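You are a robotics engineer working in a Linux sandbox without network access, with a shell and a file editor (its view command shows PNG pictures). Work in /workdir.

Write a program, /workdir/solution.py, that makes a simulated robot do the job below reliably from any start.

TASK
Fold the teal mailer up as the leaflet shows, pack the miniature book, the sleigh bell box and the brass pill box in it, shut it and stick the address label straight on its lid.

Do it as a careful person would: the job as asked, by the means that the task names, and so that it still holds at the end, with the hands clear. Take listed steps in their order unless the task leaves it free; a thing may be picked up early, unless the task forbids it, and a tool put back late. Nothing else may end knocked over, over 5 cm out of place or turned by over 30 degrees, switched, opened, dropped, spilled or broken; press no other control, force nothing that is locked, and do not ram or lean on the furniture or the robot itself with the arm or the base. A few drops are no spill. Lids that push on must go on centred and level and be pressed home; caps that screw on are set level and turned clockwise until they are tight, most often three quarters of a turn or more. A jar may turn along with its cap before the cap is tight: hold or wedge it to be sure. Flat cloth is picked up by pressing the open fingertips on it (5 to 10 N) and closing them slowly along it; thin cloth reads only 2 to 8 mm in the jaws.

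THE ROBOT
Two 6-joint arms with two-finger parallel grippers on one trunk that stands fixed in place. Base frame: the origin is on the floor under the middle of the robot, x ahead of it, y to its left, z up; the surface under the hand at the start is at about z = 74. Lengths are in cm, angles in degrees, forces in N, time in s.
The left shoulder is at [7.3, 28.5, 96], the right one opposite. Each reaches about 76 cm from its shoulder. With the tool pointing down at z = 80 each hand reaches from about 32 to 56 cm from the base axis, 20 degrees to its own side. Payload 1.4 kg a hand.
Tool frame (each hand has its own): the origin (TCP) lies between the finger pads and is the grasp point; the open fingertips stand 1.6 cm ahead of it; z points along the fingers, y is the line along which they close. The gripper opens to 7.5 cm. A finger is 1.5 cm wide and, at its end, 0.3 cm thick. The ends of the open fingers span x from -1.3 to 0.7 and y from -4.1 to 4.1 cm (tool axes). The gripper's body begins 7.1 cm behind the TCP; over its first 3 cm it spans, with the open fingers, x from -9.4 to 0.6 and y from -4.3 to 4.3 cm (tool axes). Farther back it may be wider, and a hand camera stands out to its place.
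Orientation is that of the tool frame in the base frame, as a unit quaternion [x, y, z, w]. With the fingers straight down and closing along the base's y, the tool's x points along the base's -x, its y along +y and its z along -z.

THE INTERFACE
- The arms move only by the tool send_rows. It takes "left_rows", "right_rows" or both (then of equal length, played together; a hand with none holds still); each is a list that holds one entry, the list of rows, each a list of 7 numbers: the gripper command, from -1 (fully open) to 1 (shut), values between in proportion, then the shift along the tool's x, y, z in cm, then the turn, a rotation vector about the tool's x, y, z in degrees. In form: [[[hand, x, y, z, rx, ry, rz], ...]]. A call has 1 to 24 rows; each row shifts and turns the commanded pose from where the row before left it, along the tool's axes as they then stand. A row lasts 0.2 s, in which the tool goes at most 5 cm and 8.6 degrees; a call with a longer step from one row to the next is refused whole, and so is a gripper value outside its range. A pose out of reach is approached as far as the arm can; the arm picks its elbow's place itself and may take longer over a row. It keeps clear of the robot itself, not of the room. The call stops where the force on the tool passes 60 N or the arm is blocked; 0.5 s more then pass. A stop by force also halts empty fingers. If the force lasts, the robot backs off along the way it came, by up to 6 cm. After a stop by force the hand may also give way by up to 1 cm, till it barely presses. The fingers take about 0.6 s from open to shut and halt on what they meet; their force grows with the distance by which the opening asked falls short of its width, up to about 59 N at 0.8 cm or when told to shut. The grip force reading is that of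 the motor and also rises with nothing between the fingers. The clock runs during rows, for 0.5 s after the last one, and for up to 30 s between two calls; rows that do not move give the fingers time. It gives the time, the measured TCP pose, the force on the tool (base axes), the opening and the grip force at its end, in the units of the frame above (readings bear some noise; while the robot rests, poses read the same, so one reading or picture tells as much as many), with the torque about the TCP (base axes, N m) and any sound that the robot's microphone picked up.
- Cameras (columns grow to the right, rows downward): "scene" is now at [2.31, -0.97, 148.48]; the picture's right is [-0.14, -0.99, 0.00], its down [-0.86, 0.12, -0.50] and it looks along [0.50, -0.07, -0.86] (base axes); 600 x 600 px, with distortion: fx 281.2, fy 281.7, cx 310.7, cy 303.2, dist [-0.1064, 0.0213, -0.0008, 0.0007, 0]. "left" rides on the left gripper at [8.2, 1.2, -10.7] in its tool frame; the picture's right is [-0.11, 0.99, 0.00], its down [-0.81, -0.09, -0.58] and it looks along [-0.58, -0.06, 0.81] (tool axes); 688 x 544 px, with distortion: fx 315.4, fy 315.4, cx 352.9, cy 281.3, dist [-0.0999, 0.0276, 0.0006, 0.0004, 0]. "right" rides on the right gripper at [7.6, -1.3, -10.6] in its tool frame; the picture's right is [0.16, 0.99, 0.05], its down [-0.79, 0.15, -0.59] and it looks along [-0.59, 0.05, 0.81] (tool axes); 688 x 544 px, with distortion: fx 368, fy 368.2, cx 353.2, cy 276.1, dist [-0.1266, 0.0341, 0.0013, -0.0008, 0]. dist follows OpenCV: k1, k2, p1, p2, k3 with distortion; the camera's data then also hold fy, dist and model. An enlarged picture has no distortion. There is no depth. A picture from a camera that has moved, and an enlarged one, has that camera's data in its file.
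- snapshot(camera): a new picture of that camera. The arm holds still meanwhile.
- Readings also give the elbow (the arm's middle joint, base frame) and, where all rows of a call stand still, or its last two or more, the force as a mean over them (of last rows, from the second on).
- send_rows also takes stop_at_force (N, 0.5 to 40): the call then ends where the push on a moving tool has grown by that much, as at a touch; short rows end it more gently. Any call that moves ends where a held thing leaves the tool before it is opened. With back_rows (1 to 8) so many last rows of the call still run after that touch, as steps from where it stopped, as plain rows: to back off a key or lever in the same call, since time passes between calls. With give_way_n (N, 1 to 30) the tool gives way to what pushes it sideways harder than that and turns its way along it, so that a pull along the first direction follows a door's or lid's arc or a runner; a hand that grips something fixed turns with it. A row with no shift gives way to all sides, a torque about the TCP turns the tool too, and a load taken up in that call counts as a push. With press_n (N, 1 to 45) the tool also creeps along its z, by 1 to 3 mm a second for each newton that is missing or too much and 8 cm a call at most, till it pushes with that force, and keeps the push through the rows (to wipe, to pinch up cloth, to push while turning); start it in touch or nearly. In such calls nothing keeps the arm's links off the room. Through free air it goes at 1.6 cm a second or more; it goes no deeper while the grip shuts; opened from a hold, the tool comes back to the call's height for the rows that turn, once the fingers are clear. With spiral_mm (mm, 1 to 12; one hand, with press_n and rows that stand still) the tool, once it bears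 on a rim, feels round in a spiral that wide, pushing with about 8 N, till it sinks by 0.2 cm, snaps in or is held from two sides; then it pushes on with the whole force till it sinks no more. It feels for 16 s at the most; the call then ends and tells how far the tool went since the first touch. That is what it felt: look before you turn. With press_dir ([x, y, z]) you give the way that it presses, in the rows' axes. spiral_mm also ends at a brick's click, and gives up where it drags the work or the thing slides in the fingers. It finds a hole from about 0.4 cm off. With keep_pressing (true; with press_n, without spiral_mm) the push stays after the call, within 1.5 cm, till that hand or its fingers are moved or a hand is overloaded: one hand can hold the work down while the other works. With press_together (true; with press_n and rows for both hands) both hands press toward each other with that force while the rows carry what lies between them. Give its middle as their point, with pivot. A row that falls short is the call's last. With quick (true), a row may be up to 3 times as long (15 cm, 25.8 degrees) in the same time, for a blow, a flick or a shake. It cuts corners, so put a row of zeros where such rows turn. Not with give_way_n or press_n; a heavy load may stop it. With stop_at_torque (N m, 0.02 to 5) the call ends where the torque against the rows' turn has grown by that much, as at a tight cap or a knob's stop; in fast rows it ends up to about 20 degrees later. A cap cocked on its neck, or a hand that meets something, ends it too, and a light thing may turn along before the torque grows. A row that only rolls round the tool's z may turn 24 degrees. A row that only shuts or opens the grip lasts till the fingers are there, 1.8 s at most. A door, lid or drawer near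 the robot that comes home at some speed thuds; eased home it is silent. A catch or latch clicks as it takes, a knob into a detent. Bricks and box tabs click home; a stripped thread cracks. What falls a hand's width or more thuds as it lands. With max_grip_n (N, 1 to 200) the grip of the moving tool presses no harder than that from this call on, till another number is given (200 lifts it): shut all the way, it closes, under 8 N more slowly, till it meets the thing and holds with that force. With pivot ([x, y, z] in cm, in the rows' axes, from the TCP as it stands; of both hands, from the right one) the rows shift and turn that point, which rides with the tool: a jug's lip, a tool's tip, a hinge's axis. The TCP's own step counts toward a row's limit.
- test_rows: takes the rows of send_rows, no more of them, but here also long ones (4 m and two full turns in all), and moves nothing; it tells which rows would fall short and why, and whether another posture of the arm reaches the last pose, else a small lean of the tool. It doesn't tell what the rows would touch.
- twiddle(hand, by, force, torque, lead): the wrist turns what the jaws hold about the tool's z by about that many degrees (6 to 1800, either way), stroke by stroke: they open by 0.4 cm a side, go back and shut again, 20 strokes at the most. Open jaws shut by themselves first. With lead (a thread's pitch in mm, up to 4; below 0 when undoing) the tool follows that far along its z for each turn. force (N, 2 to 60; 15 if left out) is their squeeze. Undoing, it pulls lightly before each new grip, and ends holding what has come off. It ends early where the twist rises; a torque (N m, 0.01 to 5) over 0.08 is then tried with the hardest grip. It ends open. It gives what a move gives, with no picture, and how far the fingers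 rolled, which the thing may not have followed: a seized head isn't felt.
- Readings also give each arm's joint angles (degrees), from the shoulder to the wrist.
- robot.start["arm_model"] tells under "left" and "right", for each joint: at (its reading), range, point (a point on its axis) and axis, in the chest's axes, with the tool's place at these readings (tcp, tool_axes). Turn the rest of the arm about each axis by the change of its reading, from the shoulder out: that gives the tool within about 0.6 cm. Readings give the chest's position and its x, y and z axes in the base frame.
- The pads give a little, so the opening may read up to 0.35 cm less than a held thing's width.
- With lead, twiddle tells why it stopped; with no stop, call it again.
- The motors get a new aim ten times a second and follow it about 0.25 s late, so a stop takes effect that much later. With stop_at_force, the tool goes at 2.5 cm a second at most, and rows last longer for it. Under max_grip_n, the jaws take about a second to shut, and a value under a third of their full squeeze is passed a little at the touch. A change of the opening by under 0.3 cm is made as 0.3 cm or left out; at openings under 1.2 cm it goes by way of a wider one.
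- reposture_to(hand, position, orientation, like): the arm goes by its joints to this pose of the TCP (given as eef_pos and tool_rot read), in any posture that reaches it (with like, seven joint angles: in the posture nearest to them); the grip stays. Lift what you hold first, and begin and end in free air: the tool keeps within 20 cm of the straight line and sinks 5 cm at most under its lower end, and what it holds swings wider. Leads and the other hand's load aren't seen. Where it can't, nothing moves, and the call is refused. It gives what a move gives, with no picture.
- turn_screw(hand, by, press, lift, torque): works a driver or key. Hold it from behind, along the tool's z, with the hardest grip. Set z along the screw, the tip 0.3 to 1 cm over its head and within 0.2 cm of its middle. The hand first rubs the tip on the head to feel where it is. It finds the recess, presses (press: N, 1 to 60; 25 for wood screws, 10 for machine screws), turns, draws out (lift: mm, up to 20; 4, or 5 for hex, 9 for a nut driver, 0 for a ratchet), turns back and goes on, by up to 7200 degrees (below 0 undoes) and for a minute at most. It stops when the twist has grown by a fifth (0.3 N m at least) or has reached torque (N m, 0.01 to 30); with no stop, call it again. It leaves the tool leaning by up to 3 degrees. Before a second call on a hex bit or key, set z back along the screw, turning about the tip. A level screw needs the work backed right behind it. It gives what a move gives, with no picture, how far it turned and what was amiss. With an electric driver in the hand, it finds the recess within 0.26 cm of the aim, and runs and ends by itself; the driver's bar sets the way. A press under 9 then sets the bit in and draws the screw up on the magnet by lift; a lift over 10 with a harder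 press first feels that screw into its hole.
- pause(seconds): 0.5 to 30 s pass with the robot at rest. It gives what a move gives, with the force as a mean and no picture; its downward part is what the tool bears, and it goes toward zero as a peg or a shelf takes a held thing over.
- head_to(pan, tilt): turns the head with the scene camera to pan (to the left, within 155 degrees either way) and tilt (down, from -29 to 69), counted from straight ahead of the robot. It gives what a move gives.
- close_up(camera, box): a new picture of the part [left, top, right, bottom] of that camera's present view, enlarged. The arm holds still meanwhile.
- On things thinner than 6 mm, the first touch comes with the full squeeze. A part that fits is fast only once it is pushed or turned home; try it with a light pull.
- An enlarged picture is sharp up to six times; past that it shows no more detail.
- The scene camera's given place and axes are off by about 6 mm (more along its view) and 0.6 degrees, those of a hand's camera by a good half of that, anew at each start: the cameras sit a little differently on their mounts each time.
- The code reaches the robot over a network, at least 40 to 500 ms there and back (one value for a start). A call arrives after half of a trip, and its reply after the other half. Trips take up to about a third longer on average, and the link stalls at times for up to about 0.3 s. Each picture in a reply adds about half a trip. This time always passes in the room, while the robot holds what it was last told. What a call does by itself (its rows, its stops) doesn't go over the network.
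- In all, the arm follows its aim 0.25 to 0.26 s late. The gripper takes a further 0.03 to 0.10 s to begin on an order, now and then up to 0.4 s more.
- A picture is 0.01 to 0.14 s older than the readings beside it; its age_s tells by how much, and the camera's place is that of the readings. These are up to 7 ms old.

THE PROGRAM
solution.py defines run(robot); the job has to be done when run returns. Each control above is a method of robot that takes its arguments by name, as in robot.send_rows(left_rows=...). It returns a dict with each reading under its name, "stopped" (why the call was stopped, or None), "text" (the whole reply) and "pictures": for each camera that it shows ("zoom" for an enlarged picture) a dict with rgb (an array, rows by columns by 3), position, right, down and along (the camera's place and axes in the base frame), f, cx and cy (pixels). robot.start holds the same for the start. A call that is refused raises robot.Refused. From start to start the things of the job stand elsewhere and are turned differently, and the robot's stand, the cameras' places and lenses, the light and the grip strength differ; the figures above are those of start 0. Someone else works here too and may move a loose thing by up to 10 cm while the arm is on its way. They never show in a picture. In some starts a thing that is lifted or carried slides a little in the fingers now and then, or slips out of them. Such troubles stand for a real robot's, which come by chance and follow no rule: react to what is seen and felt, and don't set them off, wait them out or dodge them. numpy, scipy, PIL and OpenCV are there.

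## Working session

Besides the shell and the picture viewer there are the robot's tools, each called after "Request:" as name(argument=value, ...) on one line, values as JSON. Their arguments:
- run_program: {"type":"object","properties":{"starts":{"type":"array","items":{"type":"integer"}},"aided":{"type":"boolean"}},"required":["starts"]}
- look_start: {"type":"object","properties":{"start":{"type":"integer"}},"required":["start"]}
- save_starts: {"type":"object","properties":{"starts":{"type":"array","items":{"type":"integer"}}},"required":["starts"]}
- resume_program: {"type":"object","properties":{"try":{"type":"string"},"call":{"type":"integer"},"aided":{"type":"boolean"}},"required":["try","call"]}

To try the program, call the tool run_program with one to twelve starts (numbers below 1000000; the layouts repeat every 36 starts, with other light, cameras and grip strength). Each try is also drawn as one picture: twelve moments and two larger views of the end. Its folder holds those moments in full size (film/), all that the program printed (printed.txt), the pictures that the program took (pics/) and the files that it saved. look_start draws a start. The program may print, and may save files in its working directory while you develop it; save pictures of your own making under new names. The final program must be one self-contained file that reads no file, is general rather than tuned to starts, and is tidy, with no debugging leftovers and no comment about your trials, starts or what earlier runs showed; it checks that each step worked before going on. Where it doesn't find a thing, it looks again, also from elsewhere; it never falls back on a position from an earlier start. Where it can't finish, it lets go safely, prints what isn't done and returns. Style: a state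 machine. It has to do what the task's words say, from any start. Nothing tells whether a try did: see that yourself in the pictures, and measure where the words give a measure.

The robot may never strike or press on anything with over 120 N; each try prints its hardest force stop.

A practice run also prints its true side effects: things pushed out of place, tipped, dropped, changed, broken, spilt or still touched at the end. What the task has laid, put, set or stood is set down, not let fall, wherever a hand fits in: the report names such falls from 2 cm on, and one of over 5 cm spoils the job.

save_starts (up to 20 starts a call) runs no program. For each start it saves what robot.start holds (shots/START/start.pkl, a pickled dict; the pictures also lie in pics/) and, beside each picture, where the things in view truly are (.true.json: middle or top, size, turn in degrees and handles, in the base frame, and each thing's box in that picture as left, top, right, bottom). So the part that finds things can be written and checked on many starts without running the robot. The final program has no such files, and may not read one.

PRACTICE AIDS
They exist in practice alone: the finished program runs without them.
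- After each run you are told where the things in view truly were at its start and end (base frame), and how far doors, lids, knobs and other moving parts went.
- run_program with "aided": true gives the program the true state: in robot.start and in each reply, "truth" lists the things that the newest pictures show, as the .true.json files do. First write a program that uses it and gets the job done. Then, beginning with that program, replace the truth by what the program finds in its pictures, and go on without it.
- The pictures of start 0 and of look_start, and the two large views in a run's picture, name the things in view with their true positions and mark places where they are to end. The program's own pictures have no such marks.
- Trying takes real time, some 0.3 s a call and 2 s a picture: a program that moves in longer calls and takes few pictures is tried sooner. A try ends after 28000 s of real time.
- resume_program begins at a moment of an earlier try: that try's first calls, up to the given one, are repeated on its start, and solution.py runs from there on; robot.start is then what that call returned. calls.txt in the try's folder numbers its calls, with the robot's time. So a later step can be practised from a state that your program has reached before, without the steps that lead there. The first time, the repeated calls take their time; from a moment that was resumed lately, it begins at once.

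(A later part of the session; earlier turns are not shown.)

Request:
run_program(starts=[0,1,5,10,11,13,16,19,21,25,27,31], aided=true)

```text
start 0: the program ran to its end; ended at 1122 s after 569 calls; force stops 0; side effects: none; picture: runs/115_start0/film.png
truly, at the start (base frame, cm): teal mailer middle [48.0, -1.3, 74.1], turned -130.0 degrees; miniature book middle [42.5, -51.7, 75.4], turned -44.0 degrees; teal mailer inside top [48.3, -1.6, 74.3], turned -130.0 degrees; sleigh bell box middle [34.6, -38.6, 75.5], turned -159.0 degrees; brass pill box middle [35.6, -47.4, 75.5], turned 147.0 degrees; address label middle [55.2, 33.2, 81.5], turned -88.0 degrees; teal mailer right front ear middle [33.4, -4.9, 74.1], turned to -0.0 degrees (shut 90.0, open 0.0); teal mailer front wall middle [41.1, 4.5, 74.1], turned to 0.0 degrees (shut 90.0, open 0.0); teal mailer right outer wall middle [39.7, -11.3, 74.1], turned to -0.0 degrees (shut 90.0, open 0.0); teal mailer right wall top middle [37.5, -14.0, 74.1], turned to 0.0 degrees (shut 90.0, open 0.0); teal mailer right inner wall middle [35.3, -16.6, 74.1], turned to 0.0 degrees (shut 90.0, open 0.0); teal mailer left front ear middle [49.0, 13.7, 74.1], turned to -0.0 degrees (shut 90.0, open 0.0); teal mailer right back ear middle [47.1, -16.3, 74.1], turned to 0.0 degrees (shut 90.0, open 0.0); order tray middle [37.8, -45.6, 74.6], turned 41.0 degrees; teal mailer back wall middle [55.0, -7.1, 74.1], turned to -0.0 degrees (shut 90.0, open 0.0); teal mailer right lid wing middle [54.8, -21.3, 74.1], turned to 0.0 degrees (shut 90.0, open 0.0)
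truly, at the end (base frame, cm): teal mailer middle [38.9, -11.5, 74.1], turned -91.0 degrees; miniature book middle [42.5, -51.7, 75.4], turned -44.0 degrees; teal mailer inside top [39.3, -11.5, 74.3], turned -91.0 degrees; sleigh bell box middle [34.6, -38.6, 75.5], turned -159.0 degrees; brass pill box middle [35.6, -47.4, 75.5], turned 147.0 degrees; address label middle [55.2, 33.2, 81.5], turned -88.0 degrees; order tray middle [37.8, -45.6, 74.6], turned 41.0 degrees; teal mailer right lid wing middle [44.6, -22.7, 86.2], turned to -1.4 degrees (shut 90.0, open 0.0); teal mailer right wall top middle [38.7, -21.0, 80.5], turned to 84.1 degrees (shut 90.0, open 0.0); teal mailer right front ear middle [35.5, -20.9, 77.1], turned to 89.5 degrees (shut 90.0, open 0.0); teal mailer right outer wall middle [38.7, -21.4, 77.3], turned to 89.6 degrees (shut 90.0, open 0.0); teal mailer right inner wall middle [38.7, -20.6, 77.4], turned to 95.2 degrees (shut 90.0, open 0.0); teal mailer right back ear middle [41.9, -21.1, 77.1], turned to 89.5 degrees (shut 90.0, open 0.0); teal mailer tuck flap middle [44.8, -11.6, 94.7], turned to 0.0 degrees (shut 90.0, open 0.0); label feeder middle [58.9, 33.3, 77.7], turned -88.0 degrees; teal mailer lid middle [44.8, -11.6, 86.2], turned to 0.1 degrees (shut 90.0, open 0.0)
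truly, parts that move: teal mailer right front ear turns from 90 (shut) to 0 (open) degrees: -0 at the start, -1.7 to 160.5 on the way, 89.5 at the end; teal mailer front wall turns from 90 (shut) to 0 (open) degrees: 0 at the start, 0 to 135.2 on the way, 91.2 at the end; teal mailer right outer wall turns from 90 (shut) to 0 (open) degrees: -0 at the start, -0.2 to 90.7 on the way, 89.6 at the end; teal mailer right wall top turns from 90 (shut) to 0 (open) degrees: 0 at the start, 0 to 85.5 on the way, 84.1 at the end; teal mailer right inner wall turns from 90 (shut) to 0 (open) degrees: 0 at the start, 0 to 108.6 on the way, 95.2 at the end; teal mailer left front ear turns from 90 (shut) to 0 (open) degrees: -0 at the start, -1.7 to 165 on the way, 91.2 at the end; teal mailer right back ear turns from 90 (shut) to 0 (open) degrees: 0 at the start, -4 to 156.1 on the way, 89.5 at the end; teal mailer back wall turns from 90 (shut) to 0 (open) degrees: -0 at the start, -0 to 90.8 on the way, 90 at the end
Trouble trying to roll the left side over: a side wall does not roll over
Not done: bend the left side up

start 1: the program ran to its end; ended at 1112 s after 527 calls; force stops 0; side effects: none; picture: runs/115_start1/film.png
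truly, at the start (base frame, cm): teal mailer middle [34.4, -1.8, 73.3], turned -120.0 degrees; miniature book middle [23.1, -35.8, 74.7], turned 149.0 degrees; teal mailer inside top [34.7, -2.0, 73.5], turned -120.0 degrees; sleigh bell box middle [33.0, -47.7, 74.8], turned 46.0 degrees; brass pill box middle [25.4, -43.9, 74.6], turned 100.0 degrees; address label middle [47.0, 32.3, 80.7], turned -102.0 degrees; label feeder middle [50.6, 31.5, 76.9], turned -102.0 degrees; order tray middle [27.2, -41.9, 73.8], turned 51.0 degrees; teal mailer right back ear middle [36.0, -16.8, 73.3], turned to 0.0 degrees (shut 90.0, open 0.0); teal mailer right lid wing middle [44.3, -20.5, 73.3], turned to 0.0 degrees (shut 90.0, open 0.0); teal mailer right inner wall middle [24.3, -19.0, 73.3], turned to 0.0 degrees (shut 90.0, open 0.0); teal mailer right wall top middle [26.1, -16.0, 73.3], turned to 0.0 degrees (shut 90.0, open 0.0); teal mailer right outer wall middle [27.8, -13.0, 73.3], turned to -0.0 degrees (shut 90.0, open 0.0); mailing carton back flap middle [63.3, 22.2, 82.9], turned to 4.0 degrees (shut -90.0, open 60.0); teal mailer left inner wall middle [44.5, 15.4, 73.3], turned to 0.0 degrees (shut 90.0, open 0.0); teal mailer lid middle [49.9, -10.9, 73.3], turned to -0.0 degrees (shut 90.0, open 0.0)
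truly, at the end (base frame, cm): teal mailer middle [41.1, -3.2, 73.3], turned -89.0 degrees; miniature book middle [23.1, -35.8, 74.7], turned 149.0 degrees; teal mailer inside top [41.5, -3.2, 73.5], turned -89.0 degrees; sleigh bell box middle [33.0, -47.7, 74.8], turned 46.0 degrees; brass pill box middle [25.4, -43.9, 74.6], turned 100.0 degrees; address label middle [47.0, 32.3, 80.7], turned -102.0 degrees; order tray middle [27.2, -41.9, 73.8], turned 51.0 degrees; label feeder middle [50.6, 31.5, 76.9], turned -102.0 degrees; teal mailer right wall top middle [41.3, -16.9, 78.6], turned to 34.0 degrees (shut 90.0, open 0.0); teal mailer right inner wall middle [41.2, -14.1, 80.3], turned to 69.0 degrees (shut 90.0, open 0.0); teal mailer right lid wing middle [49.1, -14.1, 85.3], turned to 6.4 degrees (shut 90.0, open 0.0); teal mailer right outer wall middle [41.2, -14.9, 75.8], turned to 51.9 degrees (shut 90.0, open 0.0); teal mailer left inner wall middle [40.8, 16.8, 73.4], turned to 0.3 degrees (shut 90.0, open 0.0); teal mailer right front ear middle [37.3, -12.3, 76.7], turned to 99.2 degrees (shut 90.0, open 0.0); yellow t-shirt middle [62.8, -61.2, 76.8], its own corners (two of the hem, then the upper outer ends) [[63.9, -53.3, 73.7], [63.3, -60.6, 73.7], [52.2, -64.2, 73.7], [71.4, -57.3, 73.7]], the middle of its top edge [59.0, -69.0, 74.1], 20% lying open; clothes basket middle [61.9, -60.7, 77.3], turned 169.0 degrees
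truly, parts that move: teal mailer right back ear turns from 90 (shut) to 0 (open) degrees: 0 at the start, -4.2 to 161.8 on the way, 95.6 at the end; teal mailer right lid wing turns from 90 (shut) to 0 (open) degrees: 0 at the start, -9.1 to 54 on the way, 6.4 at the end; teal mailer right inner wall turns from 90 (shut) to 0 (open) degrees: 0 at the start, 0 to 119.5 on the way, 69 at the end; teal mailer right wall top turns from 90 (shut) to 0 (open) degrees: 0 at the start, 0 to 71.5 on the way, 34 at the end; teal mailer right outer wall turns from 90 (shut) to 0 (open) degrees: -0 at the start, -0.8 to 90.7 on the way, 51.9 at the end; mailing carton back flap turns from -90 (shut) to 60 (open) degrees: 4 at the start, 4 to 4 on the way, 4 at the end; teal mailer left inner wall turns from 90 (shut) to 0 (open) degrees: 0 at the start, 0 to 3.8 on the way, 0.3 at the end; teal mailer lid turns from 90 (shut) to 0 (open) degrees: -0 at the start, -1.1 to 4.3 on the way, -0.7 at the end
Not done: roll the right side over

start 5: the program ran to its end; ended at 970 s after 514 calls; force stops 0; side effects: none; picture: runs/115_start5/film.png
truly, at the start (base frame, cm): teal mailer middle [42.1, 12.0, 74.8], turned -112.0 degrees; miniature book middle [39.2, -24.6, 76.0], turned 156.0 degrees; teal mailer inside top [42.4, 11.9, 74.9], turned -112.0 degrees; sleigh bell box middle [53.9, -27.9, 76.1], turned -64.0 degrees; brass pill box middle [47.2, -28.0, 76.0], turned 169.0 degrees; address label middle [37.4, 43.3, 82.1], turned -101.0 degrees; teal mailer front wall middle [33.7, 15.3, 74.8], turned to 0.0 degrees (shut 90.0, open 0.0); teal mailer left front ear middle [38.2, 26.6, 74.8], turned to -0.0 degrees (shut 90.0, open 0.0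); teal mailer left outer wall middle [46.8, 24.1, 74.8], turned to -0.0 degrees (shut 90.0, open 0.0); teal mailer right front ear middle [29.3, 4.0, 74.8], turned to -0.0 degrees (shut 90.0, open 0.0); teal mailer left wall top middle [48.1, 27.4, 74.8], turned to 0.0 degrees (shut 90.0, open 0.0); teal mailer back wall middle [50.5, 8.7, 74.8], turned to -0.0 degrees (shut 90.0, open 0.0); teal mailer right outer wall middle [37.3, -0.1, 74.8], turned to -0.0 degrees (shut 90.0, open 0.0); teal mailer left inner wall middle [49.4, 30.5, 74.8], turned to 0.0 degrees (shut 90.0, open 0.0); teal mailer left back ear middle [54.8, 20.0, 74.8], turned to 0.0 degrees (shut 90.0, open 0.0); teal mailer right wall top middle [36.0, -3.3, 74.8], turned to 0.0 degrees (shut 90.0, open 0.0)
truly, at the end (base frame, cm): teal mailer middle [41.7, 7.6, 74.8], turned -91.0 degrees; miniature book middle [39.2, -24.6, 76.0], turned 156.0 degrees; teal mailer inside top [42.1, 7.6, 74.9], turned -91.0 degrees; sleigh bell box middle [53.9, -27.9, 76.1], turned -64.0 degrees; brass pill box middle [47.2, -28.0, 76.0], turned 169.0 degrees; address label middle [37.4, 43.3, 82.1], turned -101.0 degrees; label feeder middle [41.0, 42.6, 78.4], turned -101.0 degrees; mailing carton left flap middle [57.9, 36.4, 83.9], turned to 7.0 degrees (shut -90.0, open 60.0); teal mailer left inner wall middle [42.1, 27.5, 74.8], turned to 0.2 degrees (shut 90.0, open 0.0); order tray middle [46.9, -27.1, 75.2], turned -91.0 degrees; teal mailer left wall top middle [42.0, 24.1, 74.8], turned to 0.4 degrees (shut 90.0, open 0.0); mailing carton back flap middle [63.3, 45.7, 84.4], turned to 4.0 degrees (shut -90.0, open 60.0); teal mailer left lid wing middle [50.4, 18.5, 86.6], turned to 0.1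 degrees (shut 90.0, open 0.0); teal mailer left front ear middle [38.1, 16.8, 78.2], turned to 97.2 degrees (shut 90.0, open 0.0); teal mailer left outer wall middle [41.9, 20.6, 74.8], turned to 0.2 degrees (shut 90.0, open 0.0); teal mailer left back ear middle [45.8, 17.1, 78.3], turned to 88.9 degrees (shut 90.0, open 0.0)
truly, parts that move: teal mailer front wall turns from 90 (shut) to 0 (open) degrees: 0 at the start, 0 to 135.3 on the way, 80.8 at the end; teal mailer left front ear turns from 90 (shut) to 0 (open) degrees: -0 at the start, -1.9 to 166 on the way, 97.2 at the end; teal mailer left outer wall turns from 90 (shut) to 0 (open) degrees: -0 at the start, -2.6 to 4 on the way, 0.2 at the end; teal mailer right front ear turns from 90 (shut) to 0 (open) degrees: -0 at the start, -1.9 to 166 on the way, 97.3 at the end; teal mailer left wall top turns from 90 (shut) to 0 (open) degrees: 0 at the start, 0 to 0.7 on the way, 0.4 at the end; teal mailer back wall turns from 90 (shut) to 0 (open) degrees: -0 at the start, -0 to 89.4 on the way, 77.9 at the end; teal mailer right outer wall turns from 90 (shut) to 0 (open) degrees: -0 at the start, -0.4 to 90.6 on the way, 51.8 at the end; teal mailer left inner wall turns from 90 (shut) to 0 (open) degrees: 0 at the start, 0 to 1.3 on the way, 0.2 at the end
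Not done: roll the right side over

start 10: the program ran to its end; ended at 174 s after 118 calls; force stops 0; side effects: none; picture: runs/115_start10/film.png
truly, at the start (base frame, cm): teal mailer middle [26.7, -8.4, 74.1], turned -93.0 degrees; miniature book middle [34.3, -52.1, 75.4], turned 7.0 degrees; teal mailer inside top [27.1, -8.4, 74.2], turned -93.0 degrees; sleigh bell box middle [34.1, -38.9, 75.5], turned 162.0 degrees; brass pill box middle [32.6, -45.0, 75.4], turned 26.0 degrees; address label middle [36.2, 25.1, 81.4], turned -76.0 degrees; label feeder middle [39.8, 26.0, 77.7], turned -76.0 degrees; mailing carton right flap middle [52.8, 33.6, 83.2], turned to 5.0 degrees (shut -90.0, open 60.0); order tray middle [34.8, -45.5, 74.5], turned -8.0 degrees; teal mailer right inner wall middle [25.5, -28.3, 74.1], turned to 0.0 degrees (shut 90.0, open 0.0); mailing carton back flap middle [56.9, 23.8, 83.7], turned to 4.0 degrees (shut -90.0, open 60.0); teal mailer right wall top middle [25.7, -24.9, 74.1], turned to 0.0 degrees (shut 90.0, open 0.0); teal mailer right back ear middle [34.9, -21.0, 74.1], turned to 0.0 degrees (shut 90.0, open 0.0); teal mailer left inner wall middle [27.9, 11.5, 74.1], turned to 0.0 degrees (shut 90.0, open 0.0); teal mailer right outer wall middle [25.9, -21.4, 74.1], turned to -0.0 degrees (shut 90.0, open 0.0); teal mailer right lid wing middle [44.0, -20.5, 74.1], turned to 0.0 degrees (shut 90.0, open 0.0)
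truly, at the end (base frame, cm): teal mailer middle [26.7, -8.4, 74.1], turned -93.0 degrees; miniature book middle [34.3, -52.1, 75.4], turned 7.0 degrees; teal mailer inside top [27.1, -8.4, 74.2], turned -93.0 degrees; sleigh bell box middle [34.1, -38.9, 75.5], turned 162.0 degrees; brass pill box middle [32.6, -45.0, 75.4], turned 26.0 degrees; address label middle [36.2, 25.1, 81.4], turned -76.0 degrees; order tray middle [34.8, -45.5, 74.5], turned -8.0 degrees; mailing carton right flap middle [52.8, 33.6, 83.2], turned to 5.0 degrees (shut -90.0, open 60.0); teal mailer right inner wall middle [25.5, -28.3, 74.1], turned to 0.0 degrees (shut 90.0, open 0.0); label feeder middle [39.8, 26.0, 77.7], turned -76.0 degrees; teal mailer right wall top middle [25.7, -24.9, 74.1], turned to 0.0 degrees (shut 90.0, open 0.0); teal mailer right outer wall middle [25.9, -21.4, 74.1], turned to -0.0 degrees (shut 90.0, open 0.0); teal mailer right back ear middle [34.9, -21.0, 74.1], turned to 0.0 degrees (shut 90.0, open 0.0); teal mailer right front ear middle [17.1, -20.0, 74.1], turned to -0.0 degrees (shut 90.0, open 0.0); mailing carton front flap middle [63.3, 35.1, 83.7], turned to 6.0 degrees (shut -90.0, open 60.0); mailing carton back flap middle [56.9, 23.8, 83.7], turned to 4.0 degrees (shut -90.0, open 60.0)
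truly, parts that move: mailing carton right flap turns from -90 (shut) to 60 (open) degrees: 5 at the start, 5 to 5 on the way, 5 at the end; teal mailer right inner wall turns from 90 (shut) to 0 (open) degrees: 0 at the start, 0 to 0 on the way, 0 at the end; mailing carton back flap turns from -90 (shut) to 60 (open) degrees: 4 at the start, 4 to 4 on the way, 4 at the end; teal mailer right wall top turns from 90 (shut) to 0 (open) degrees: 0 at the start, 0 to 0 on the way, 0 at the end; teal mailer right back ear turns from 90 (shut) to 0 (open) degrees: 0 at the start, 0 to 0 on the way, 0 at the end; teal mailer left inner wall turns from 90 (shut) to 0 (open) degrees: 0 at the start, 0 to 0 on the way, 0 at the end; teal mailer right outer wall turns from 90 (shut) to 0 (open) degrees: -0 at the start, -0 to -0 on the way, -0 at the end; teal mailer right lid wing turns from 90 (shut) to 0 (open) degrees: 0 at the start, 0 to 0 on the way, 0 at the end
Trouble trying to calibrate the left arm: a move was cut short (out of reach)
Trouble trying to calibrate the left arm: a move was cut short (out of reach)
Trouble trying to calibrate the left arm: a move was cut short (out of reach)
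Trouble trying to calibrate the left arm: a move was cut short (out of reach)
Not done: calibrate the left arm

start 11: the program ran to its end; ended at 1555 s after 780 calls; force stops 0; side effects: none; picture: runs/115_start11/film.png
truly, at the start (base frame, cm): teal mailer middle [30.4, 18.1, 73.6], turned -47.0 degrees; miniature book middle [55.1, -24.1, 74.9], turned 142.0 degrees; teal mailer inside top [30.7, 18.3, 73.8], turned -47.0 degrees; sleigh bell box middle [43.3, -17.8, 75.1], turned 67.0 degrees; brass pill box middle [47.9, -23.1, 74.9], turned 0.0 degrees; address label middle [28.2, 50.5, 81.0], turned -83.0 degrees; teal mailer back wall middle [37.0, 24.3, 73.6], turned to -0.0 degrees (shut 90.0, open 0.0); teal mailer right front ear middle [32.2, 3.1, 73.6], turned to -0.0 degrees (shut 90.0, open 0.0); teal mailer right back ear middle [45.2, 15.4, 73.6], turned to 0.0 degrees (shut 90.0, open 0.0); teal mailer front wall middle [23.8, 11.9, 73.6], turned to 0.0 degrees (shut 90.0, open 0.0); teal mailer right outer wall middle [39.3, 8.6, 73.6], turned to -0.0 degrees (shut 90.0, open 0.0); teal mailer left back ear middle [28.5, 33.0, 73.6], turned to 0.0 degrees (shut 90.0, open 0.0); teal mailer left outer wall middle [21.4, 27.5, 73.6], turned to -0.0 degrees (shut 90.0, open 0.0); teal mailer lid middle [43.4, 30.4, 73.6], turned to -0.0 degrees (shut 90.0, open 0.0); teal mailer right wall top middle [41.7, 6.1, 73.6], turned to 0.0 degrees (shut 90.0, open 0.0); teal mailer right inner wall middle [44.1, 3.6, 73.6], turned to 0.0 degrees (shut 90.0, open 0.0)
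truly, at the end (base frame, cm): teal mailer middle [40.6, 5.0, 73.6], turned -87.0 degrees; miniature book middle [41.9, 0.1, 74.6], turned 93.0 degrees; teal mailer inside top [41.0, 5.0, 73.8], turned -87.0 degrees; sleigh bell box middle [40.9, 10.1, 74.8], turned 2.0 degrees; brass pill box middle [38.7, 5.2, 74.6], turned 31.0 degrees; address label middle [28.2, 50.5, 81.0], turned -83.0 degrees; label feeder middle [31.9, 50.9, 77.2], turned -83.0 degrees; mailing carton back flap middle [48.2, 56.4, 83.2], turned to 4.0 degrees (shut -90.0, open 60.0); mailing carton right flap middle [50.1, 66.8, 82.8], turned to 5.0 degrees (shut -90.0, open 60.0); mailing carton left flap middle [57.7, 51.5, 82.8], turned to 7.0 degrees (shut -90.0, open 60.0); mailing carton middle [53.9, 59.2, 76.6], turned 116.0 degrees; mailing carton front flap middle [59.7, 62.1, 83.2], turned to 6.0 degrees (shut -90.0, open 60.0); teal mailer left lid wing middle [40.6, 13.5, 83.0], turned to 95.1 degrees (shut 90.0, open 0.0); teal mailer left wall top middle [40.1, 14.5, 79.9], turned to 88.3 degrees (shut 90.0, open 0.0); teal mailer left front ear middle [36.9, 14.4, 76.6], turned to 89.9 degrees (shut 90.0, open 0.0); teal mailer left outer wall middle [40.1, 14.9, 76.8], turned to 89.6 degrees (shut 90.0, open 0.0)
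truly, parts that move: teal mailer back wall turns from 90 (shut) to 0 (open) degrees: -0 at the start, -0 to 91.2 on the way, 90.5 at the end; teal mailer right front ear turns from 90 (shut) to 0 (open) degrees: -0 at the start, -2.7 to 165.4 on the way, 89.9 at the end; teal mailer right back ear turns from 90 (shut) to 0 (open) degrees: 0 at the start, -1.2 to 153 on the way, 89.5 at the end; teal mailer front wall turns from 90 (shut) to 0 (open) degrees: 0 at the start, 0 to 135.8 on the way, 90.3 at the end; teal mailer right outer wall turns from 90 (shut) to 0 (open) degrees: -0 at the start, -0.4 to 90.8 on the way, 89.6 at the end; teal mailer left back ear turns from 90 (shut) to 0 (open) degrees: 0 at the start, -1.2 to 155.2 on the way, 89.5 at the end; teal mailer left outer wall turns from 90 (shut) to 0 (open) degrees: -0 at the start, -2.9 to 90.5 on the way, 89.6 at the end; teal mailer lid turns from 90 (shut) to 0 (open) degrees: -0 at the start, -5.1 to 67.6 on the way, 37.7 at the end
Trouble trying to pack the book: the book slipped from the fingers
Not done: shut the lid

start 13: the program ran to its end; ended at 1428 s after 735 calls; force stops 0; side effects: none; picture: runs/115_start13/film.png
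truly, at the start (base frame, cm): teal mailer middle [36.5, 8.8, 73.3], turned -85.0 degrees; miniature book middle [36.8, -25.8, 74.6], turned 109.0 degrees; teal mailer inside top [36.9, 8.8, 73.5], turned -85.0 degrees; sleigh bell box middle [44.4, -36.8, 74.8], turned -153.0 degrees; brass pill box middle [42.9, -31.0, 74.6], turned 117.0 degrees; address label middle [25.7, 47.9, 80.7], turned -94.0 degrees; teal mailer front wall middle [27.5, 8.0, 73.3], turned to 0.0 degrees (shut 90.0, open 0.0); teal mailer back wall middle [45.5, 9.6, 73.3], turned to -0.0 degrees (shut 90.0, open 0.0); teal mailer left front ear middle [26.5, 20.1, 73.3], turned to -0.0 degrees (shut 90.0, open 0.0); teal mailer right front ear middle [28.7, -4.1, 73.3], turned to -0.0 degrees (shut 90.0, open 0.0); teal mailer left outer wall middle [35.3, 21.7, 73.3], turned to -0.0 degrees (shut 90.0, open 0.0); teal mailer right outer wall middle [37.7, -4.1, 73.3], turned to -0.0 degrees (shut 90.0, open 0.0); teal mailer right inner wall middle [38.3, -11.0, 73.3], turned to 0.0 degrees (shut 90.0, open 0.0); teal mailer right wall top middle [38.0, -7.6, 73.3], turned to 0.0 degrees (shut 90.0, open 0.0); teal mailer left wall top middle [35.0, 25.2, 73.3], turned to 0.0 degrees (shut 90.0, open 0.0); teal mailer left back ear middle [44.3, 21.7, 73.3], turned to 0.0 degrees (shut 90.0, open 0.0)
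truly, at the end (base frame, cm): teal mailer middle [41.8, 6.3, 73.3], turned -98.0 degrees; address label middle [25.7, 47.9, 80.7], turned -94.0 degrees; label feeder middle [29.3, 47.7, 76.9], turned -94.0 degrees; mailing carton left flap middle [47.1, 44.7, 82.5], turned to 7.0 degrees (shut -90.0, open 60.0); mailing carton back flap middle [52.9, 53.6, 83.0], turned to 4.0 degrees (shut -90.0, open 60.0); order tray middle [41.5, -31.2, 73.8], turned -156.0 degrees; mailing carton front flap middle [57.4, 41.5, 83.0], turned to 6.0 degrees (shut -90.0, open 60.0); mailing carton middle [55.2, 47.6, 76.3], turned 20.0 degrees; mailing carton right flap middle [63.1, 50.6, 82.5], turned to 5.0 degrees (shut -90.0, open 60.0); teal mailer left wall top middle [43.1, 15.7, 79.7], turned to 85.9 degrees (shut 90.0, open 0.0); teal mailer left front ear middle [39.8, 16.2, 76.4], turned to 89.8 degrees (shut 90.0, open 0.0); teal mailer left outer wall middle [43.1, 16.1, 76.5], turned to 89.6 degrees (shut 90.0, open 0.0); teal mailer left inner wall middle [43.0, 15.4, 76.6], turned to 93.4 degrees (shut 90.0, open 0.0); teal mailer left lid wing middle [43.0, 14.9, 77.1], turned to 90.4 degrees (shut 90.0, open 0.0)
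truly, parts that move: teal mailer front wall turns from 90 (shut) to 0 (open) degrees: 0 at the start, 0 to 135.3 on the way, 89.4 at the end; teal mailer back wall turns from 90 (shut) to 0 (open) degrees: -0 at the start, -0 to 91.1 on the way, 90.8 at the end; teal mailer left front ear turns from 90 (shut) to 0 (open) degrees: -0 at the start, -1.9 to 163.2 on the way, 89.8 at the end; teal mailer right front ear turns from 90 (shut) to 0 (open) degrees: -0 at the start, -1.9 to 158.2 on the way, 89.6 at the end; teal mailer left outer wall turns from 90 (shut) to 0 (open) degrees: -0 at the start, -2.5 to 90.5 on the way, 89.6 at the end; teal mailer right outer wall turns from 90 (shut) to 0 (open) degrees: -0 at the start, -0.9 to 91 on the way, 89.6 at the end; teal mailer right inner wall turns from 90 (shut) to 0 (open) degrees: 0 at the start, 0 to 106.9 on the way, 95.9 at the end; teal mailer right wall top turns from 90 (shut) to 0 (open) degrees: 0 at the start, 0 to 83.7 on the way, 83.4 at the end
Trouble trying to peel the label: the label does not show in the hand's camera
Trouble trying to peel the label: the label does not show in the hand's camera
Trouble trying to peel the label: the label does not show in the hand's camera
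Trouble trying to peel the label: the label does not show in the hand's camera
Not done: peel the label

start 16: the program ran to its end; ended at 1057 s after 552 calls; force stops 0; side effects: none; picture: runs/115_start16/film.png
truly, at the start (base frame, cm): teal mailer middle [33.3, -6.0, 73.8], turned -167.0 degrees; miniature book middle [37.0, -50.3, 75.0], turned -18.0 degrees; teal mailer inside top [33.4, -6.3, 74.0], turned -167.0 degrees; sleigh bell box middle [25.4, -40.7, 75.3], turned -125.0 degrees; brass pill box middle [31.3, -43.8, 75.1], turned -141.0 degrees; address label middle [29.8, 24.6, 81.2], turned -68.0 degrees; teal mailer right outer wall middle [20.6, -8.9, 73.8], turned to -0.0 degrees (shut 90.0, open 0.0); teal mailer front wall middle [31.2, 2.8, 73.8], turned to 0.0 degrees (shut 90.0, open 0.0); teal mailer right front ear middle [19.4, 0.0, 73.8], turned to -0.0 degrees (shut 90.0, open 0.0); teal mailer right wall top middle [17.2, -9.7, 73.8], turned to -0.0 degrees (shut 90.0, open 0.0); teal mailer back wall middle [35.3, -14.8, 73.8], turned to -0.0 degrees (shut 90.0, open 0.0); teal mailer right back ear middle [23.5, -17.4, 73.8], turned to 0.0 degrees (shut 90.0, open 0.0); teal mailer right inner wall middle [13.9, -10.5, 73.8], turned to -0.0 degrees (shut 90.0, open 0.0); teal mailer right lid wing middle [26.6, -26.0, 73.8], turned to 0.0 degrees (shut 90.0, open 0.0); order tray middle [31.1, -45.4, 74.3], turned -124.0 degrees; teal mailer tuck flap middle [39.3, -31.7, 73.8], turned to -0.0 degrees (shut 90.0, open 0.0)
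truly, at the end (base frame, cm): teal mailer middle [40.2, -4.2, 73.8], turned -90.0 degrees; miniature book middle [37.0, -50.3, 75.0], turned -18.0 degrees; teal mailer inside top [40.6, -4.2, 74.0], turned -90.0 degrees; sleigh bell box middle [25.4, -40.7, 75.3], turned -125.0 degrees; brass pill box middle [31.3, -43.8, 75.1], turned -141.0 degrees; address label middle [29.8, 24.6, 81.2], turned -68.0 degrees; order tray middle [31.1, -45.4, 74.3], turned -124.0 degrees; label feeder middle [33.3, 26.0, 77.4], turned -68.0 degrees; teal mailer right wall top middle [40.2, -17.9, 79.1], turned to 45.0 degrees (shut 90.0, open 0.0); mailing carton front flap middle [58.0, 30.3, 83.4], turned to 6.0 degrees (shut -90.0, open 60.0); teal mailer right inner wall middle [40.2, -14.9, 80.3], turned to 66.7 degrees (shut 90.0, open 0.0); teal mailer right lid wing middle [48.3, -15.2, 85.8], turned to 3.3 degrees (shut 90.0, open 0.0); teal mailer right outer wall middle [40.2, -16.0, 76.3], turned to 51.8 degrees (shut 90.0, open 0.0); teal mailer right front ear middle [36.4, -13.3, 77.2], turned to 98.2 degrees (shut 90.0, open 0.0)
truly, parts that move: teal mailer right outer wall turns from 90 (shut) to 0 (open) degrees: -0 at the start, -0.9 to 90.6 on the way, 51.8 at the end; teal mailer front wall turns from 90 (shut) to 0 (open) degrees: 0 at the start, 0 to 135.1 on the way, 80.6 at the end; teal mailer right front ear turns from 90 (shut) to 0 (open) degrees: -0 at the start, -1.5 to 167 on the way, 98.2 at the end; teal mailer right wall top turns from 90 (shut) to 0 (open) degrees: -0 at the start, -0 to 72.3 on the way, 45 at the end; teal mailer back wall turns from 90 (shut) to 0 (open) degrees: -0 at the start, -0 to 90.5 on the way, 79.5 at the end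; teal mailer right back ear turns from 90 (shut) to 0 (open) degrees: 0 at the start, -4.3 to 161.7 on the way, 95.1 at the end; teal mailer right inner wall turns from 90 (shut) to 0 (open) degrees: -0 at the start, -0 to 111.4 on the way, 66.7 at the end; teal mailer right lid wing turns from 90 (shut) to 0 (open) degrees: 0 at the start, -8.2 to 48 on the way, 3.3 at the end
Not done: roll the right side over

start 19: the program ran to its end; ended at 1334 s after 741 calls; force stops 0; side effects: order label on the floor; picture: runs/115_start19/film.png
truly, at the start (base frame, cm): teal mailer middle [45.7, 5.7, 74.5], turned -163.0 degrees; miniature book middle [33.5, -43.3, 75.7], turned -96.0 degrees; teal mailer inside top [45.9, 5.3, 74.6], turned -163.0 degrees; sleigh bell box middle [34.0, -29.7, 75.9], turned -37.0 degrees; brass pill box middle [33.0, -37.2, 75.8], turned 171.0 degrees; address label middle [47.6, 36.2, 81.8], turned -121.0 degrees; label feeder middle [50.7, 34.3, 78.1], turned -121.0 degrees; teal mailer right lid wing middle [40.6, -14.8, 74.5], turned to 0.0 degrees (shut 90.0, open 0.0); teal mailer right back ear middle [36.8, -6.4, 74.5], turned to 0.0 degrees (shut 90.0, open 0.0); teal mailer right inner wall middle [26.7, -0.2, 74.5], turned to -0.0 degrees (shut 90.0, open 0.0); teal mailer right wall top middle [30.0, 0.8, 74.5], turned to -0.0 degrees (shut 90.0, open 0.0); order tray middle [33.8, -37.3, 74.9], turned -2.0 degrees; teal mailer right outer wall middle [33.3, 1.8, 74.5], turned to -0.0 degrees (shut 90.0, open 0.0); teal mailer lid middle [51.1, -11.4, 74.5], turned to -0.0 degrees (shut 90.0, open 0.0); teal mailer front wall middle [43.1, 14.3, 74.5], turned to 0.0 degrees (shut 90.0,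 open 0.0); teal mailer back wall middle [48.4, -3.0, 74.5], turned to -0.0 degrees (shut 90.0, open 0.0)
truly, at the end (base frame, cm): teal mailer middle [43.1, 6.3, 74.5], turned -101.0 degrees; address label middle [36.3, 52.9, 0.3], turned -15.0 degrees; order tray middle [33.7, -37.2, 74.9], turned -2.0 degrees; label feeder middle [50.8, 34.3, 78.1], turned -121.0 degrees; teal mailer left wall top middle [44.9, 15.7, 80.8], turned to 91.6 degrees (shut 90.0, open 0.0); teal mailer left front ear middle [41.6, 16.3, 77.5], turned to 90.0 degrees (shut 90.0, open 0.0); teal mailer left outer wall middle [44.9, 16.0, 77.6], turned to 89.6 degrees (shut 90.0, open 0.0); teal mailer left inner wall middle [44.8, 15.3, 77.7], turned to 87.7 degrees (shut 90.0, open 0.0); teal mailer left lid wing middle [44.8, 14.7, 78.2], turned to 93.1 degrees (shut 90.0, open 0.0)
truly, parts that move: teal mailer right lid wing turns from 90 (shut) to 0 (open) degrees: 0 at the start, -16.4 to 164.4 on the way, 94.2 at the end; teal mailer right back ear turns from 90 (shut) to 0 (open) degrees: 0 at the start, -2.7 to 156 on the way, 89.5 at the end; teal mailer right inner wall turns from 90 (shut) to 0 (open) degrees: -0 at the start, -0 to 117.2 on the way, 88.1 at the end; teal mailer right wall top turns from 90 (shut) to 0 (open) degrees: -0 at the start, -0 to 91.8 on the way, 91.3 at the end; teal mailer right outer wall turns from 90 (shut) to 0 (open) degrees: -0 at the start, -0.8 to 90.6 on the way, 89.6 at the end; teal mailer lid turns from 90 (shut) to 0 (open) degrees: -0 at the start, -5.9 to 91.5 on the way, 91.4 at the end; teal mailer front wall turns from 90 (shut) to 0 (open) degrees: 0 at the start, 0 to 135.4 on the way, 89.4 at the end; teal mailer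 back wall turns from 90 (shut) to 0 (open) degrees: -0 at the start, -0 to 91.2 on the way, 90.8 at the end
Trouble trying to pack the book: the book is not in the fingers
Trouble trying to peel the label: the label is still on its feeder
Trouble trying to peel the label: the label is still on its feeder
Trouble trying to peel the label: the label is still on its feeder
Trouble trying to peel the label: the label is still on its feeder
Not done: peel the label

start 21: the program ran to its end; ended at 1434 s after 711 calls; force stops 0; side effects: none; picture: runs/115_start21/film.png
truly, at the start (base frame, cm): teal mailer middle [48.6, -0.7, 73.3], turned -158.0 degrees; miniature book middle [34.3, -30.8, 74.6], turned 71.0 degrees; teal mailer inside top [48.8, -1.1, 73.4], turned -158.0 degrees; sleigh bell box middle [32.3, -44.3, 74.7], turned -8.0 degrees; brass pill box middle [33.1, -37.5, 74.6], turned -65.0 degrees; address label middle [45.2, 32.2, 80.6], turned -58.0 degrees; label feeder middle [48.3, 34.2, 76.9], turned -58.0 degrees; order tray middle [35.2, -37.1, 73.8], turned -12.0 degrees; teal mailer right lid wing middle [45.0, -21.5, 73.3], turned to 0.0 degrees (shut 90.0, open 0.0); teal mailer right back ear middle [40.7, -13.5, 73.3], turned to 0.0 degrees (shut 90.0, open 0.0); teal mailer right inner wall middle [30.1, -8.1, 73.3], turned to 0.0 degrees (shut 90.0, open 0.0); teal mailer right wall top middle [33.3, -6.8, 73.3], turned to 0.0 degrees (shut 90.0, open 0.0); teal mailer right outer wall middle [36.6, -5.5, 73.3], turned to -0.0 degrees (shut 90.0, open 0.0); teal mailer lid middle [55.3, -17.4, 73.3], turned to -0.0 degrees (shut 90.0, open 0.0); teal mailer tuck flap middle [58.4, -25.3, 73.3], turned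 to -0.0 degrees (shut 90.0, open 0.0); teal mailer back wall middle [52.0, -9.1, 73.3], turned to -0.0 degrees (shut 90.0, open 0.0)
truly, at the end (base frame, cm): teal mailer middle [41.4, 6.6, 73.3], turned -89.0 degrees; address label middle [41.7, 6.6, 79.5], turned -90.0 degrees; order tray middle [35.9, -37.5, 73.8], turned -14.0 degrees; label feeder middle [48.3, 34.2, 76.9], turned -58.0 degrees; teal mailer left wall top middle [41.3, 16.1, 79.6], turned to 85.3 degrees (shut 90.0, open 0.0); teal mailer left front ear middle [38.0, 16.1, 76.3], turned to 89.8 degrees (shut 90.0, open 0.0); teal mailer left outer wall middle [41.3, 16.4, 76.5], turned to 89.6 degrees (shut 90.0, open 0.0); teal mailer left inner wall middle [41.3, 15.7, 76.5], turned to 94.0 degrees (shut 90.0, open 0.0); teal mailer left lid wing middle [41.4, 15.1, 77.0], turned to 93.7 degrees (shut 90.0, open 0.0)
truly, parts that move: teal mailer right lid wing turns from 90 (shut) to 0 (open) degrees: 0 at the start, -15.1 to 162.6 on the way, 93.6 at the end; teal mailer right back ear turns from 90 (shut) to 0 (open) degrees: 0 at the start, -2.6 to 160.9 on the way, 89.5 at the end; teal mailer right inner wall turns from 90 (shut) to 0 (open) degrees: 0 at the start, 0 to 104.9 on the way, 89.1 at the end; teal mailer right wall top turns from 90 (shut) to 0 (open) degrees: 0 at the start, 0 to 98 on the way, 90.3 at the end; teal mailer right outer wall turns from 90 (shut) to 0 (open) degrees: -0 at the start, -0 to 90.6 on the way, 89.6 at the end; teal mailer lid turns from 90 (shut) to 0 (open) degrees: -0 at the start, -7 to 91.5 on the way, 91.5 at the end; teal mailer tuck flap turns from 90 (shut) to 0 (open) degrees: -0 at the start, -0 to 120.8 on the way, 88.1 at the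 end; teal mailer back wall turns from 90 (shut) to 0 (open) degrees: -0 at the start, -0.1 to 91.2 on the way, 90.8 at the end
Trouble trying to pack the book: the book is not in the fingers

start 25: the program ran to its end; ended at 243 s after 151 calls; force stops 0; side effects: none; picture: runs/115_start25/film.png
truly, at the start (base frame, cm): teal mailer middle [30.0, 2.3, 73.3], turned -87.0 degrees; miniature book middle [40.6, -25.5, 74.6], turned 84.0 degrees; teal mailer inside top [30.4, 2.3, 73.5], turned -87.0 degrees; sleigh bell box middle [42.9, -41.4, 74.7], turned -164.0 degrees; brass pill box middle [39.9, -33.8, 74.6], turned 57.0 degrees; address label middle [25.4, 41.8, 80.7], turned -66.0 degrees; teal mailer front wall middle [21.0, 1.9, 73.3], turned to 0.0 degrees (shut 90.0, open 0.0); teal mailer left outer wall middle [29.3, 15.3, 73.3], turned to -0.0 degrees (shut 90.0, open 0.0); teal mailer left front ear middle [20.5, 14.0, 73.3], turned to -0.0 degrees (shut 90.0, open 0.0); teal mailer back wall middle [39.1, 2.8, 73.3], turned to -0.0 degrees (shut 90.0, open 0.0); teal mailer left wall top middle [29.2, 18.8, 73.3], turned to 0.0 degrees (shut 90.0, open 0.0); teal mailer left back ear middle [38.3, 14.9, 73.3], turned to 0.0 degrees (shut 90.0, open 0.0); teal mailer right front ear middle [21.7, -10.2, 73.3], turned to -0.0 degrees (shut 90.0, open 0.0); teal mailer right outer wall middle [30.7, -10.7, 73.3], turned to -0.0 degrees (shut 90.0, open 0.0); teal mailer left inner wall middle [29.0, 22.2, 73.3], turned to 0.0 degrees (shut 90.0, open 0.0); teal mailer right inner wall middle [31.0, -17.6, 73.3], turned to 0.0 degrees (shut 90.0, open 0.0)
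truly, at the end (base frame, cm): teal mailer middle [30.0, 2.3, 73.3], turned -87.0 degrees; miniature book middle [40.6, -25.5, 74.6], turned 84.0 degrees; teal mailer inside top [30.4, 2.3, 73.5], turned -87.0 degrees; sleigh bell box middle [42.9, -41.4, 74.7], turned -164.0 degrees; brass pill box middle [39.9, -33.8, 74.6], turned 57.0 degrees; address label middle [25.4, 41.8, 80.7], turned -66.0 degrees; label feeder middle [28.8, 43.3, 76.9], turned -66.0 degrees; mailing carton right flap middle [45.6, 35.1, 82.5], turned to 5.0 degrees (shut -90.0, open 60.0); mailing carton front flap middle [52.9, 42.9, 82.9], turned to 6.0 degrees (shut -90.0, open 60.0); order tray middle [41.4, -33.1, 73.8], turned -166.0 degrees; mailing carton back flap middle [55.0, 30.1, 82.9], turned to 4.0 degrees (shut -90.0, open 60.0); teal mailer left inner wall middle [29.0, 22.2, 73.3], turned to 0.0 degrees (shut 90.0, open 0.0); mailing carton middle [53.9, 36.5, 76.3], turned -171.0 degrees; teal mailer left wall top middle [29.2, 18.8, 73.3], turned to 0.0 degrees (shut 90.0, open 0.0); teal mailer right inner wall middle [31.0, -17.6, 73.3], turned to 0.0 degrees (shut 90.0, open 0.0); mailing carton left flap middle [62.4, 37.9, 82.5], turned to 7.0 degrees (shut -90.0, open 60.0)
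truly, parts that move: teal mailer front wall turns from 90 (shut) to 0 (open) degrees: 0 at the start, 0 to 0 on the way, 0 at the end; teal mailer left outer wall turns from 90 (shut) to 0 (open) degrees: -0 at the start, -0 to -0 on the way, -0 at the end; teal mailer left front ear turns from 90 (shut) to 0 (open) degrees: -0 at the start, -0 to -0 on the way, -0 at the end; teal mailer back wall turns from 90 (shut) to 0 (open) degrees: -0 at the start, -0 to -0 on the way, -0 at the end; teal mailer left wall top turns from 90 (shut) to 0 (open) degrees: 0 at the start, 0 to 0 on the way, 0 at the end; teal mailer left back ear turns from 90 (shut) to 0 (open) degrees: 0 at the start, 0 to 0 on the way, 0 at the end; teal mailer right front ear turns from 90 (shut) to 0 (open) degrees: -0 at the start, -0 to -0 on the way, -0 at the end; teal mailer right outer wall turns from 90 (shut) to 0 (open) degrees: -0 at the start, -0 to -0 on the way, -0 at the end
Trouble trying to calibrate the right arm: a move was cut short (out of reach)
Trouble trying to calibrate the right arm: a move was cut short (out of reach)
Trouble trying to calibrate the right arm: a move was cut short (out of reach)
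Trouble trying to calibrate the right arm: a move was cut short (out of reach)
Not done: calibrate the right arm

start 27: the program ran to its end; ended at 911 s after 463 calls; force stops 1, the hardest at 60 N; side effects: none; picture: runs/115_start27/film.png
truly, at the start (base frame, cm): teal mailer middle [35.8, -9.4, 74.4], turned -91.0 degrees; miniature book middle [45.4, -41.2, 75.7], turned -55.0 degrees; teal mailer inside top [36.2, -9.4, 74.6], turned -91.0 degrees; sleigh bell box middle [30.8, -45.9, 75.9], turned -61.0 degrees; brass pill box middle [36.7, -43.6, 75.8], turned -68.0 degrees; address label middle [43.4, 26.1, 81.8], turned -50.0 degrees; teal mailer left front ear middle [27.2, 2.9, 74.4], turned to -0.0 degrees (shut 90.0, open 0.0); teal mailer front wall middle [26.8, -9.2, 74.4], turned to 0.0 degrees (shut 90.0, open 0.0); teal mailer left outer wall middle [36.1, 3.6, 74.4], turned to -0.0 degrees (shut 90.0, open 0.0); teal mailer left wall top middle [36.2, 7.0, 74.4], turned to 0.0 degrees (shut 90.0, open 0.0); teal mailer left inner wall middle [36.3, 10.5, 74.4], turned to 0.0 degrees (shut 90.0, open 0.0); teal mailer right inner wall middle [35.4, -29.3, 74.4], turned to 0.0 degrees (shut 90.0, open 0.0); teal mailer right wall top middle [35.4, -25.9, 74.4], turned to 0.0 degrees (shut 90.0, open 0.0); teal mailer left back ear middle [45.0, 2.5, 74.4], turned to 0.0 degrees (shut 90.0, open 0.0); teal mailer right outer wall middle [35.5, -22.4, 74.4], turned to -0.0 degrees (shut 90.0, open 0.0); teal mailer right front ear middle [26.6, -21.3, 74.4], turned to -0.0 degrees (shut 90.0, open 0.0)
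truly, at the end (base frame, cm): teal mailer middle [40.1, -4.0, 74.4], turned -92.0 degrees; miniature book middle [45.4, -41.2, 75.7], turned -55.0 degrees; teal mailer inside top [40.5, -4.0, 74.6], turned -92.0 degrees; sleigh bell box middle [30.8, -45.9, 75.9], turned -61.0 degrees; brass pill box middle [36.7, -43.6, 75.8], turned -68.0 degrees; address label middle [43.4, 26.1, 81.8], turned -50.0 degrees; order tray middle [38.7, -43.3, 74.9], turned -64.0 degrees; label feeder middle [46.2, 28.5, 78.0], turned -50.0 degrees; teal mailer right inner wall middle [39.7, -20.1, 82.3], turned to 1.3 degrees (shut 90.0, open 0.0); teal mailer right wall top middle [39.7, -18.0, 79.6], turned to 1.3 degrees (shut 90.0, open 0.0); teal mailer right lid wing middle [46.4, -14.2, 86.7], turned to 54.7 degrees (shut 90.0, open 0.0); teal mailer right outer wall middle [39.8, -15.8, 76.9], turned to 50.8 degrees (shut 90.0, open 0.0); teal mailer right front ear middle [36.1, -13.0, 77.8], turned to 98.6 degrees (shut 90.0, open 0.0); teal mailer left inner wall middle [40.7, 15.9, 74.5], turned to 0.3 degrees (shut 90.0, open 0.0); teal mailer right back ear middle [43.8, -13.4, 77.9], turned to 92.9 degrees (shut 90.0, open 0.0)
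truly, parts that move: teal mailer left front ear turns from 90 (shut) to 0 (open) degrees: -0 at the start, -1.6 to 161.9 on the way, 95.2 at the end; teal mailer front wall turns from 90 (shut) to 0 (open) degrees: 0 at the start, 0 to 135.1 on the way, 80.6 at the end; teal mailer left outer wall turns from 90 (shut) to 0 (open) degrees: -0 at the start, -2.4 to 3.5 on the way, 0.2 at the end; teal mailer left wall top turns from 90 (shut) to 0 (open) degrees: 0 at the start, 0 to 1.1 on the way, 0.4 at the end; teal mailer left inner wall turns from 90 (shut) to 0 (open) degrees: 0 at the start, 0 to 1.3 on the way, 0.3 at the end; teal mailer right inner wall turns from 90 (shut) to 0 (open) degrees: 0 at the start, -2.6 to 9 on the way, 1.3 at the end; teal mailer right wall top turns from 90 (shut) to 0 (open) degrees: 0 at the start, -2.9 to 10 on the way, 1.3 at the end; teal mailer left back ear turns from 90 (shut) to 0 (open) degrees: 0 at the start, -3.3 to 160.4 on the way, 94.3 at the end
Trouble trying to roll the right side over: a side wall does not roll over
Trouble trying to roll the right side over: a side wall does not roll over
Trouble trying to roll the right side over: a side wall does not roll over
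Trouble trying to roll the right side over: a side wall does not roll over
Not done: roll the right side over

start 31: the program ran to its end; ended at 1566 s after 686 calls; force stops 0; side effects: none; picture: runs/115_start31/film.png
truly, at the start (base frame, cm): teal mailer middle [34.9, 12.3, 73.4], turned -100.0 degrees; miniature book middle [36.9, -17.8, 74.8], turned -158.0 degrees; teal mailer inside top [35.2, 12.3, 73.6], turned -100.0 degrees; sleigh bell box middle [49.8, -16.3, 74.9], turned 90.0 degrees; brass pill box middle [42.7, -14.5, 74.7], turned 91.0 degrees; address label middle [22.6, 49.5, 80.8], turned -87.0 degrees; teal mailer right inner wall middle [31.5, -7.3, 73.4], turned to 0.0 degrees (shut 90.0, open 0.0); teal mailer left front ear middle [28.1, 25.8, 73.4], turned to -0.0 degrees (shut 90.0, open 0.0); teal mailer left outer wall middle [37.0, 25.2, 73.4], turned to -0.0 degrees (shut 90.0, open 0.0); teal mailer right wall top middle [32.1, -3.9, 73.4], turned to 0.0 degrees (shut 90.0, open 0.0); teal mailer left wall top middle [37.6, 28.6, 73.4], turned to 0.0 degrees (shut 90.0, open 0.0); teal mailer right outer wall middle [32.7, -0.5, 73.4], turned to -0.0 degrees (shut 90.0, open 0.0); teal mailer left inner wall middle [38.2, 32.0, 73.4], turned to 0.0 degrees (shut 90.0, open 0.0); teal mailer front wall middle [26.0, 13.9, 73.4], turned to 0.0 degrees (shut 90.0, open 0.0); order tray middle [43.8, -17.6, 73.9], turned -73.0 degrees; teal mailer left back ear middle [45.7, 22.8, 73.4], turned to 0.0 degrees (shut 90.0, open 0.0)
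truly, at the end (base frame, cm): teal mailer middle [39.7, 5.3, 73.4], turned -90.0 degrees; address label middle [39.2, 5.3, 79.7], turned -90.0 degrees; label feeder middle [26.3, 49.7, 77.0], turned -87.0 degrees; mailing carton left flap middle [46.7, 48.8, 82.6], turned to 7.0 degrees (shut -90.0, open 60.0); mailing carton back flap middle [52.7, 57.6, 83.1], turned to 4.0 degrees (shut -90.0, open 60.0); mailing carton front flap middle [56.9, 45.4, 83.1], turned to 6.0 degrees (shut -90.0, open 60.0); mailing carton middle [54.8, 51.6, 76.4], turned 19.0 degrees; mailing carton right flap middle [62.8, 54.3, 82.6], turned to 5.0 degrees (shut -90.0, open 60.0); teal mailer left wall top middle [39.6, 14.8, 79.8], turned to 87.0 degrees (shut 90.0, open 0.0); teal mailer left front ear middle [36.3, 14.7, 76.5], turned to 89.9 degrees (shut 90.0, open 0.0); teal mailer left outer wall middle [39.6, 15.1, 76.6], turned to 89.6 degrees (shut 90.0, open 0.0); teal mailer left inner wall middle [39.6, 14.4, 76.7], turned to 92.3 degrees (shut 90.0, open 0.0); teal mailer left lid wing middle [39.7, 13.8, 77.2], turned to 92.9 degrees (shut 90.0, open 0.0); order tray middle [44.5, -17.8, 73.9], turned -74.0 degrees
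truly, parts that move: teal mailer right inner wall turns from 90 (shut) to 0 (open) degrees: 0 at the start, 0 to 110.2 on the way, 86.4 at the end; teal mailer left front ear turns from 90 (shut) to 0 (open) degrees: -0 at the start, -2 to 167.4 on the way, 89.9 at the end; teal mailer left outer wall turns from 90 (shut) to 0 (open) degrees: -0 at the start, -1.1 to 90.5 on the way, 89.6 at the end; teal mailer right wall top turns from 90 (shut) to 0 (open) degrees: 0 at the start, 0 to 98 on the way, 93 at the end; teal mailer left wall top turns from 90 (shut) to 0 (open) degrees: 0 at the start, -0.1 to 97.8 on the way, 87 at the end; teal mailer right outer wall turns from 90 (shut) to 0 (open) degrees: -0 at the start, -0.2 to 90.6 on the way, 89.6 at the end; teal mailer left inner wall turns from 90 (shut) to 0 (open) degrees: 0 at the start, 0 to 110.1 on the way, 92.3 at the end; teal mailer front wall turns from 90 (shut) to 0 (open) degrees: 0 at the start, 0 to 135.3 on the way, 89.6 at the end
```

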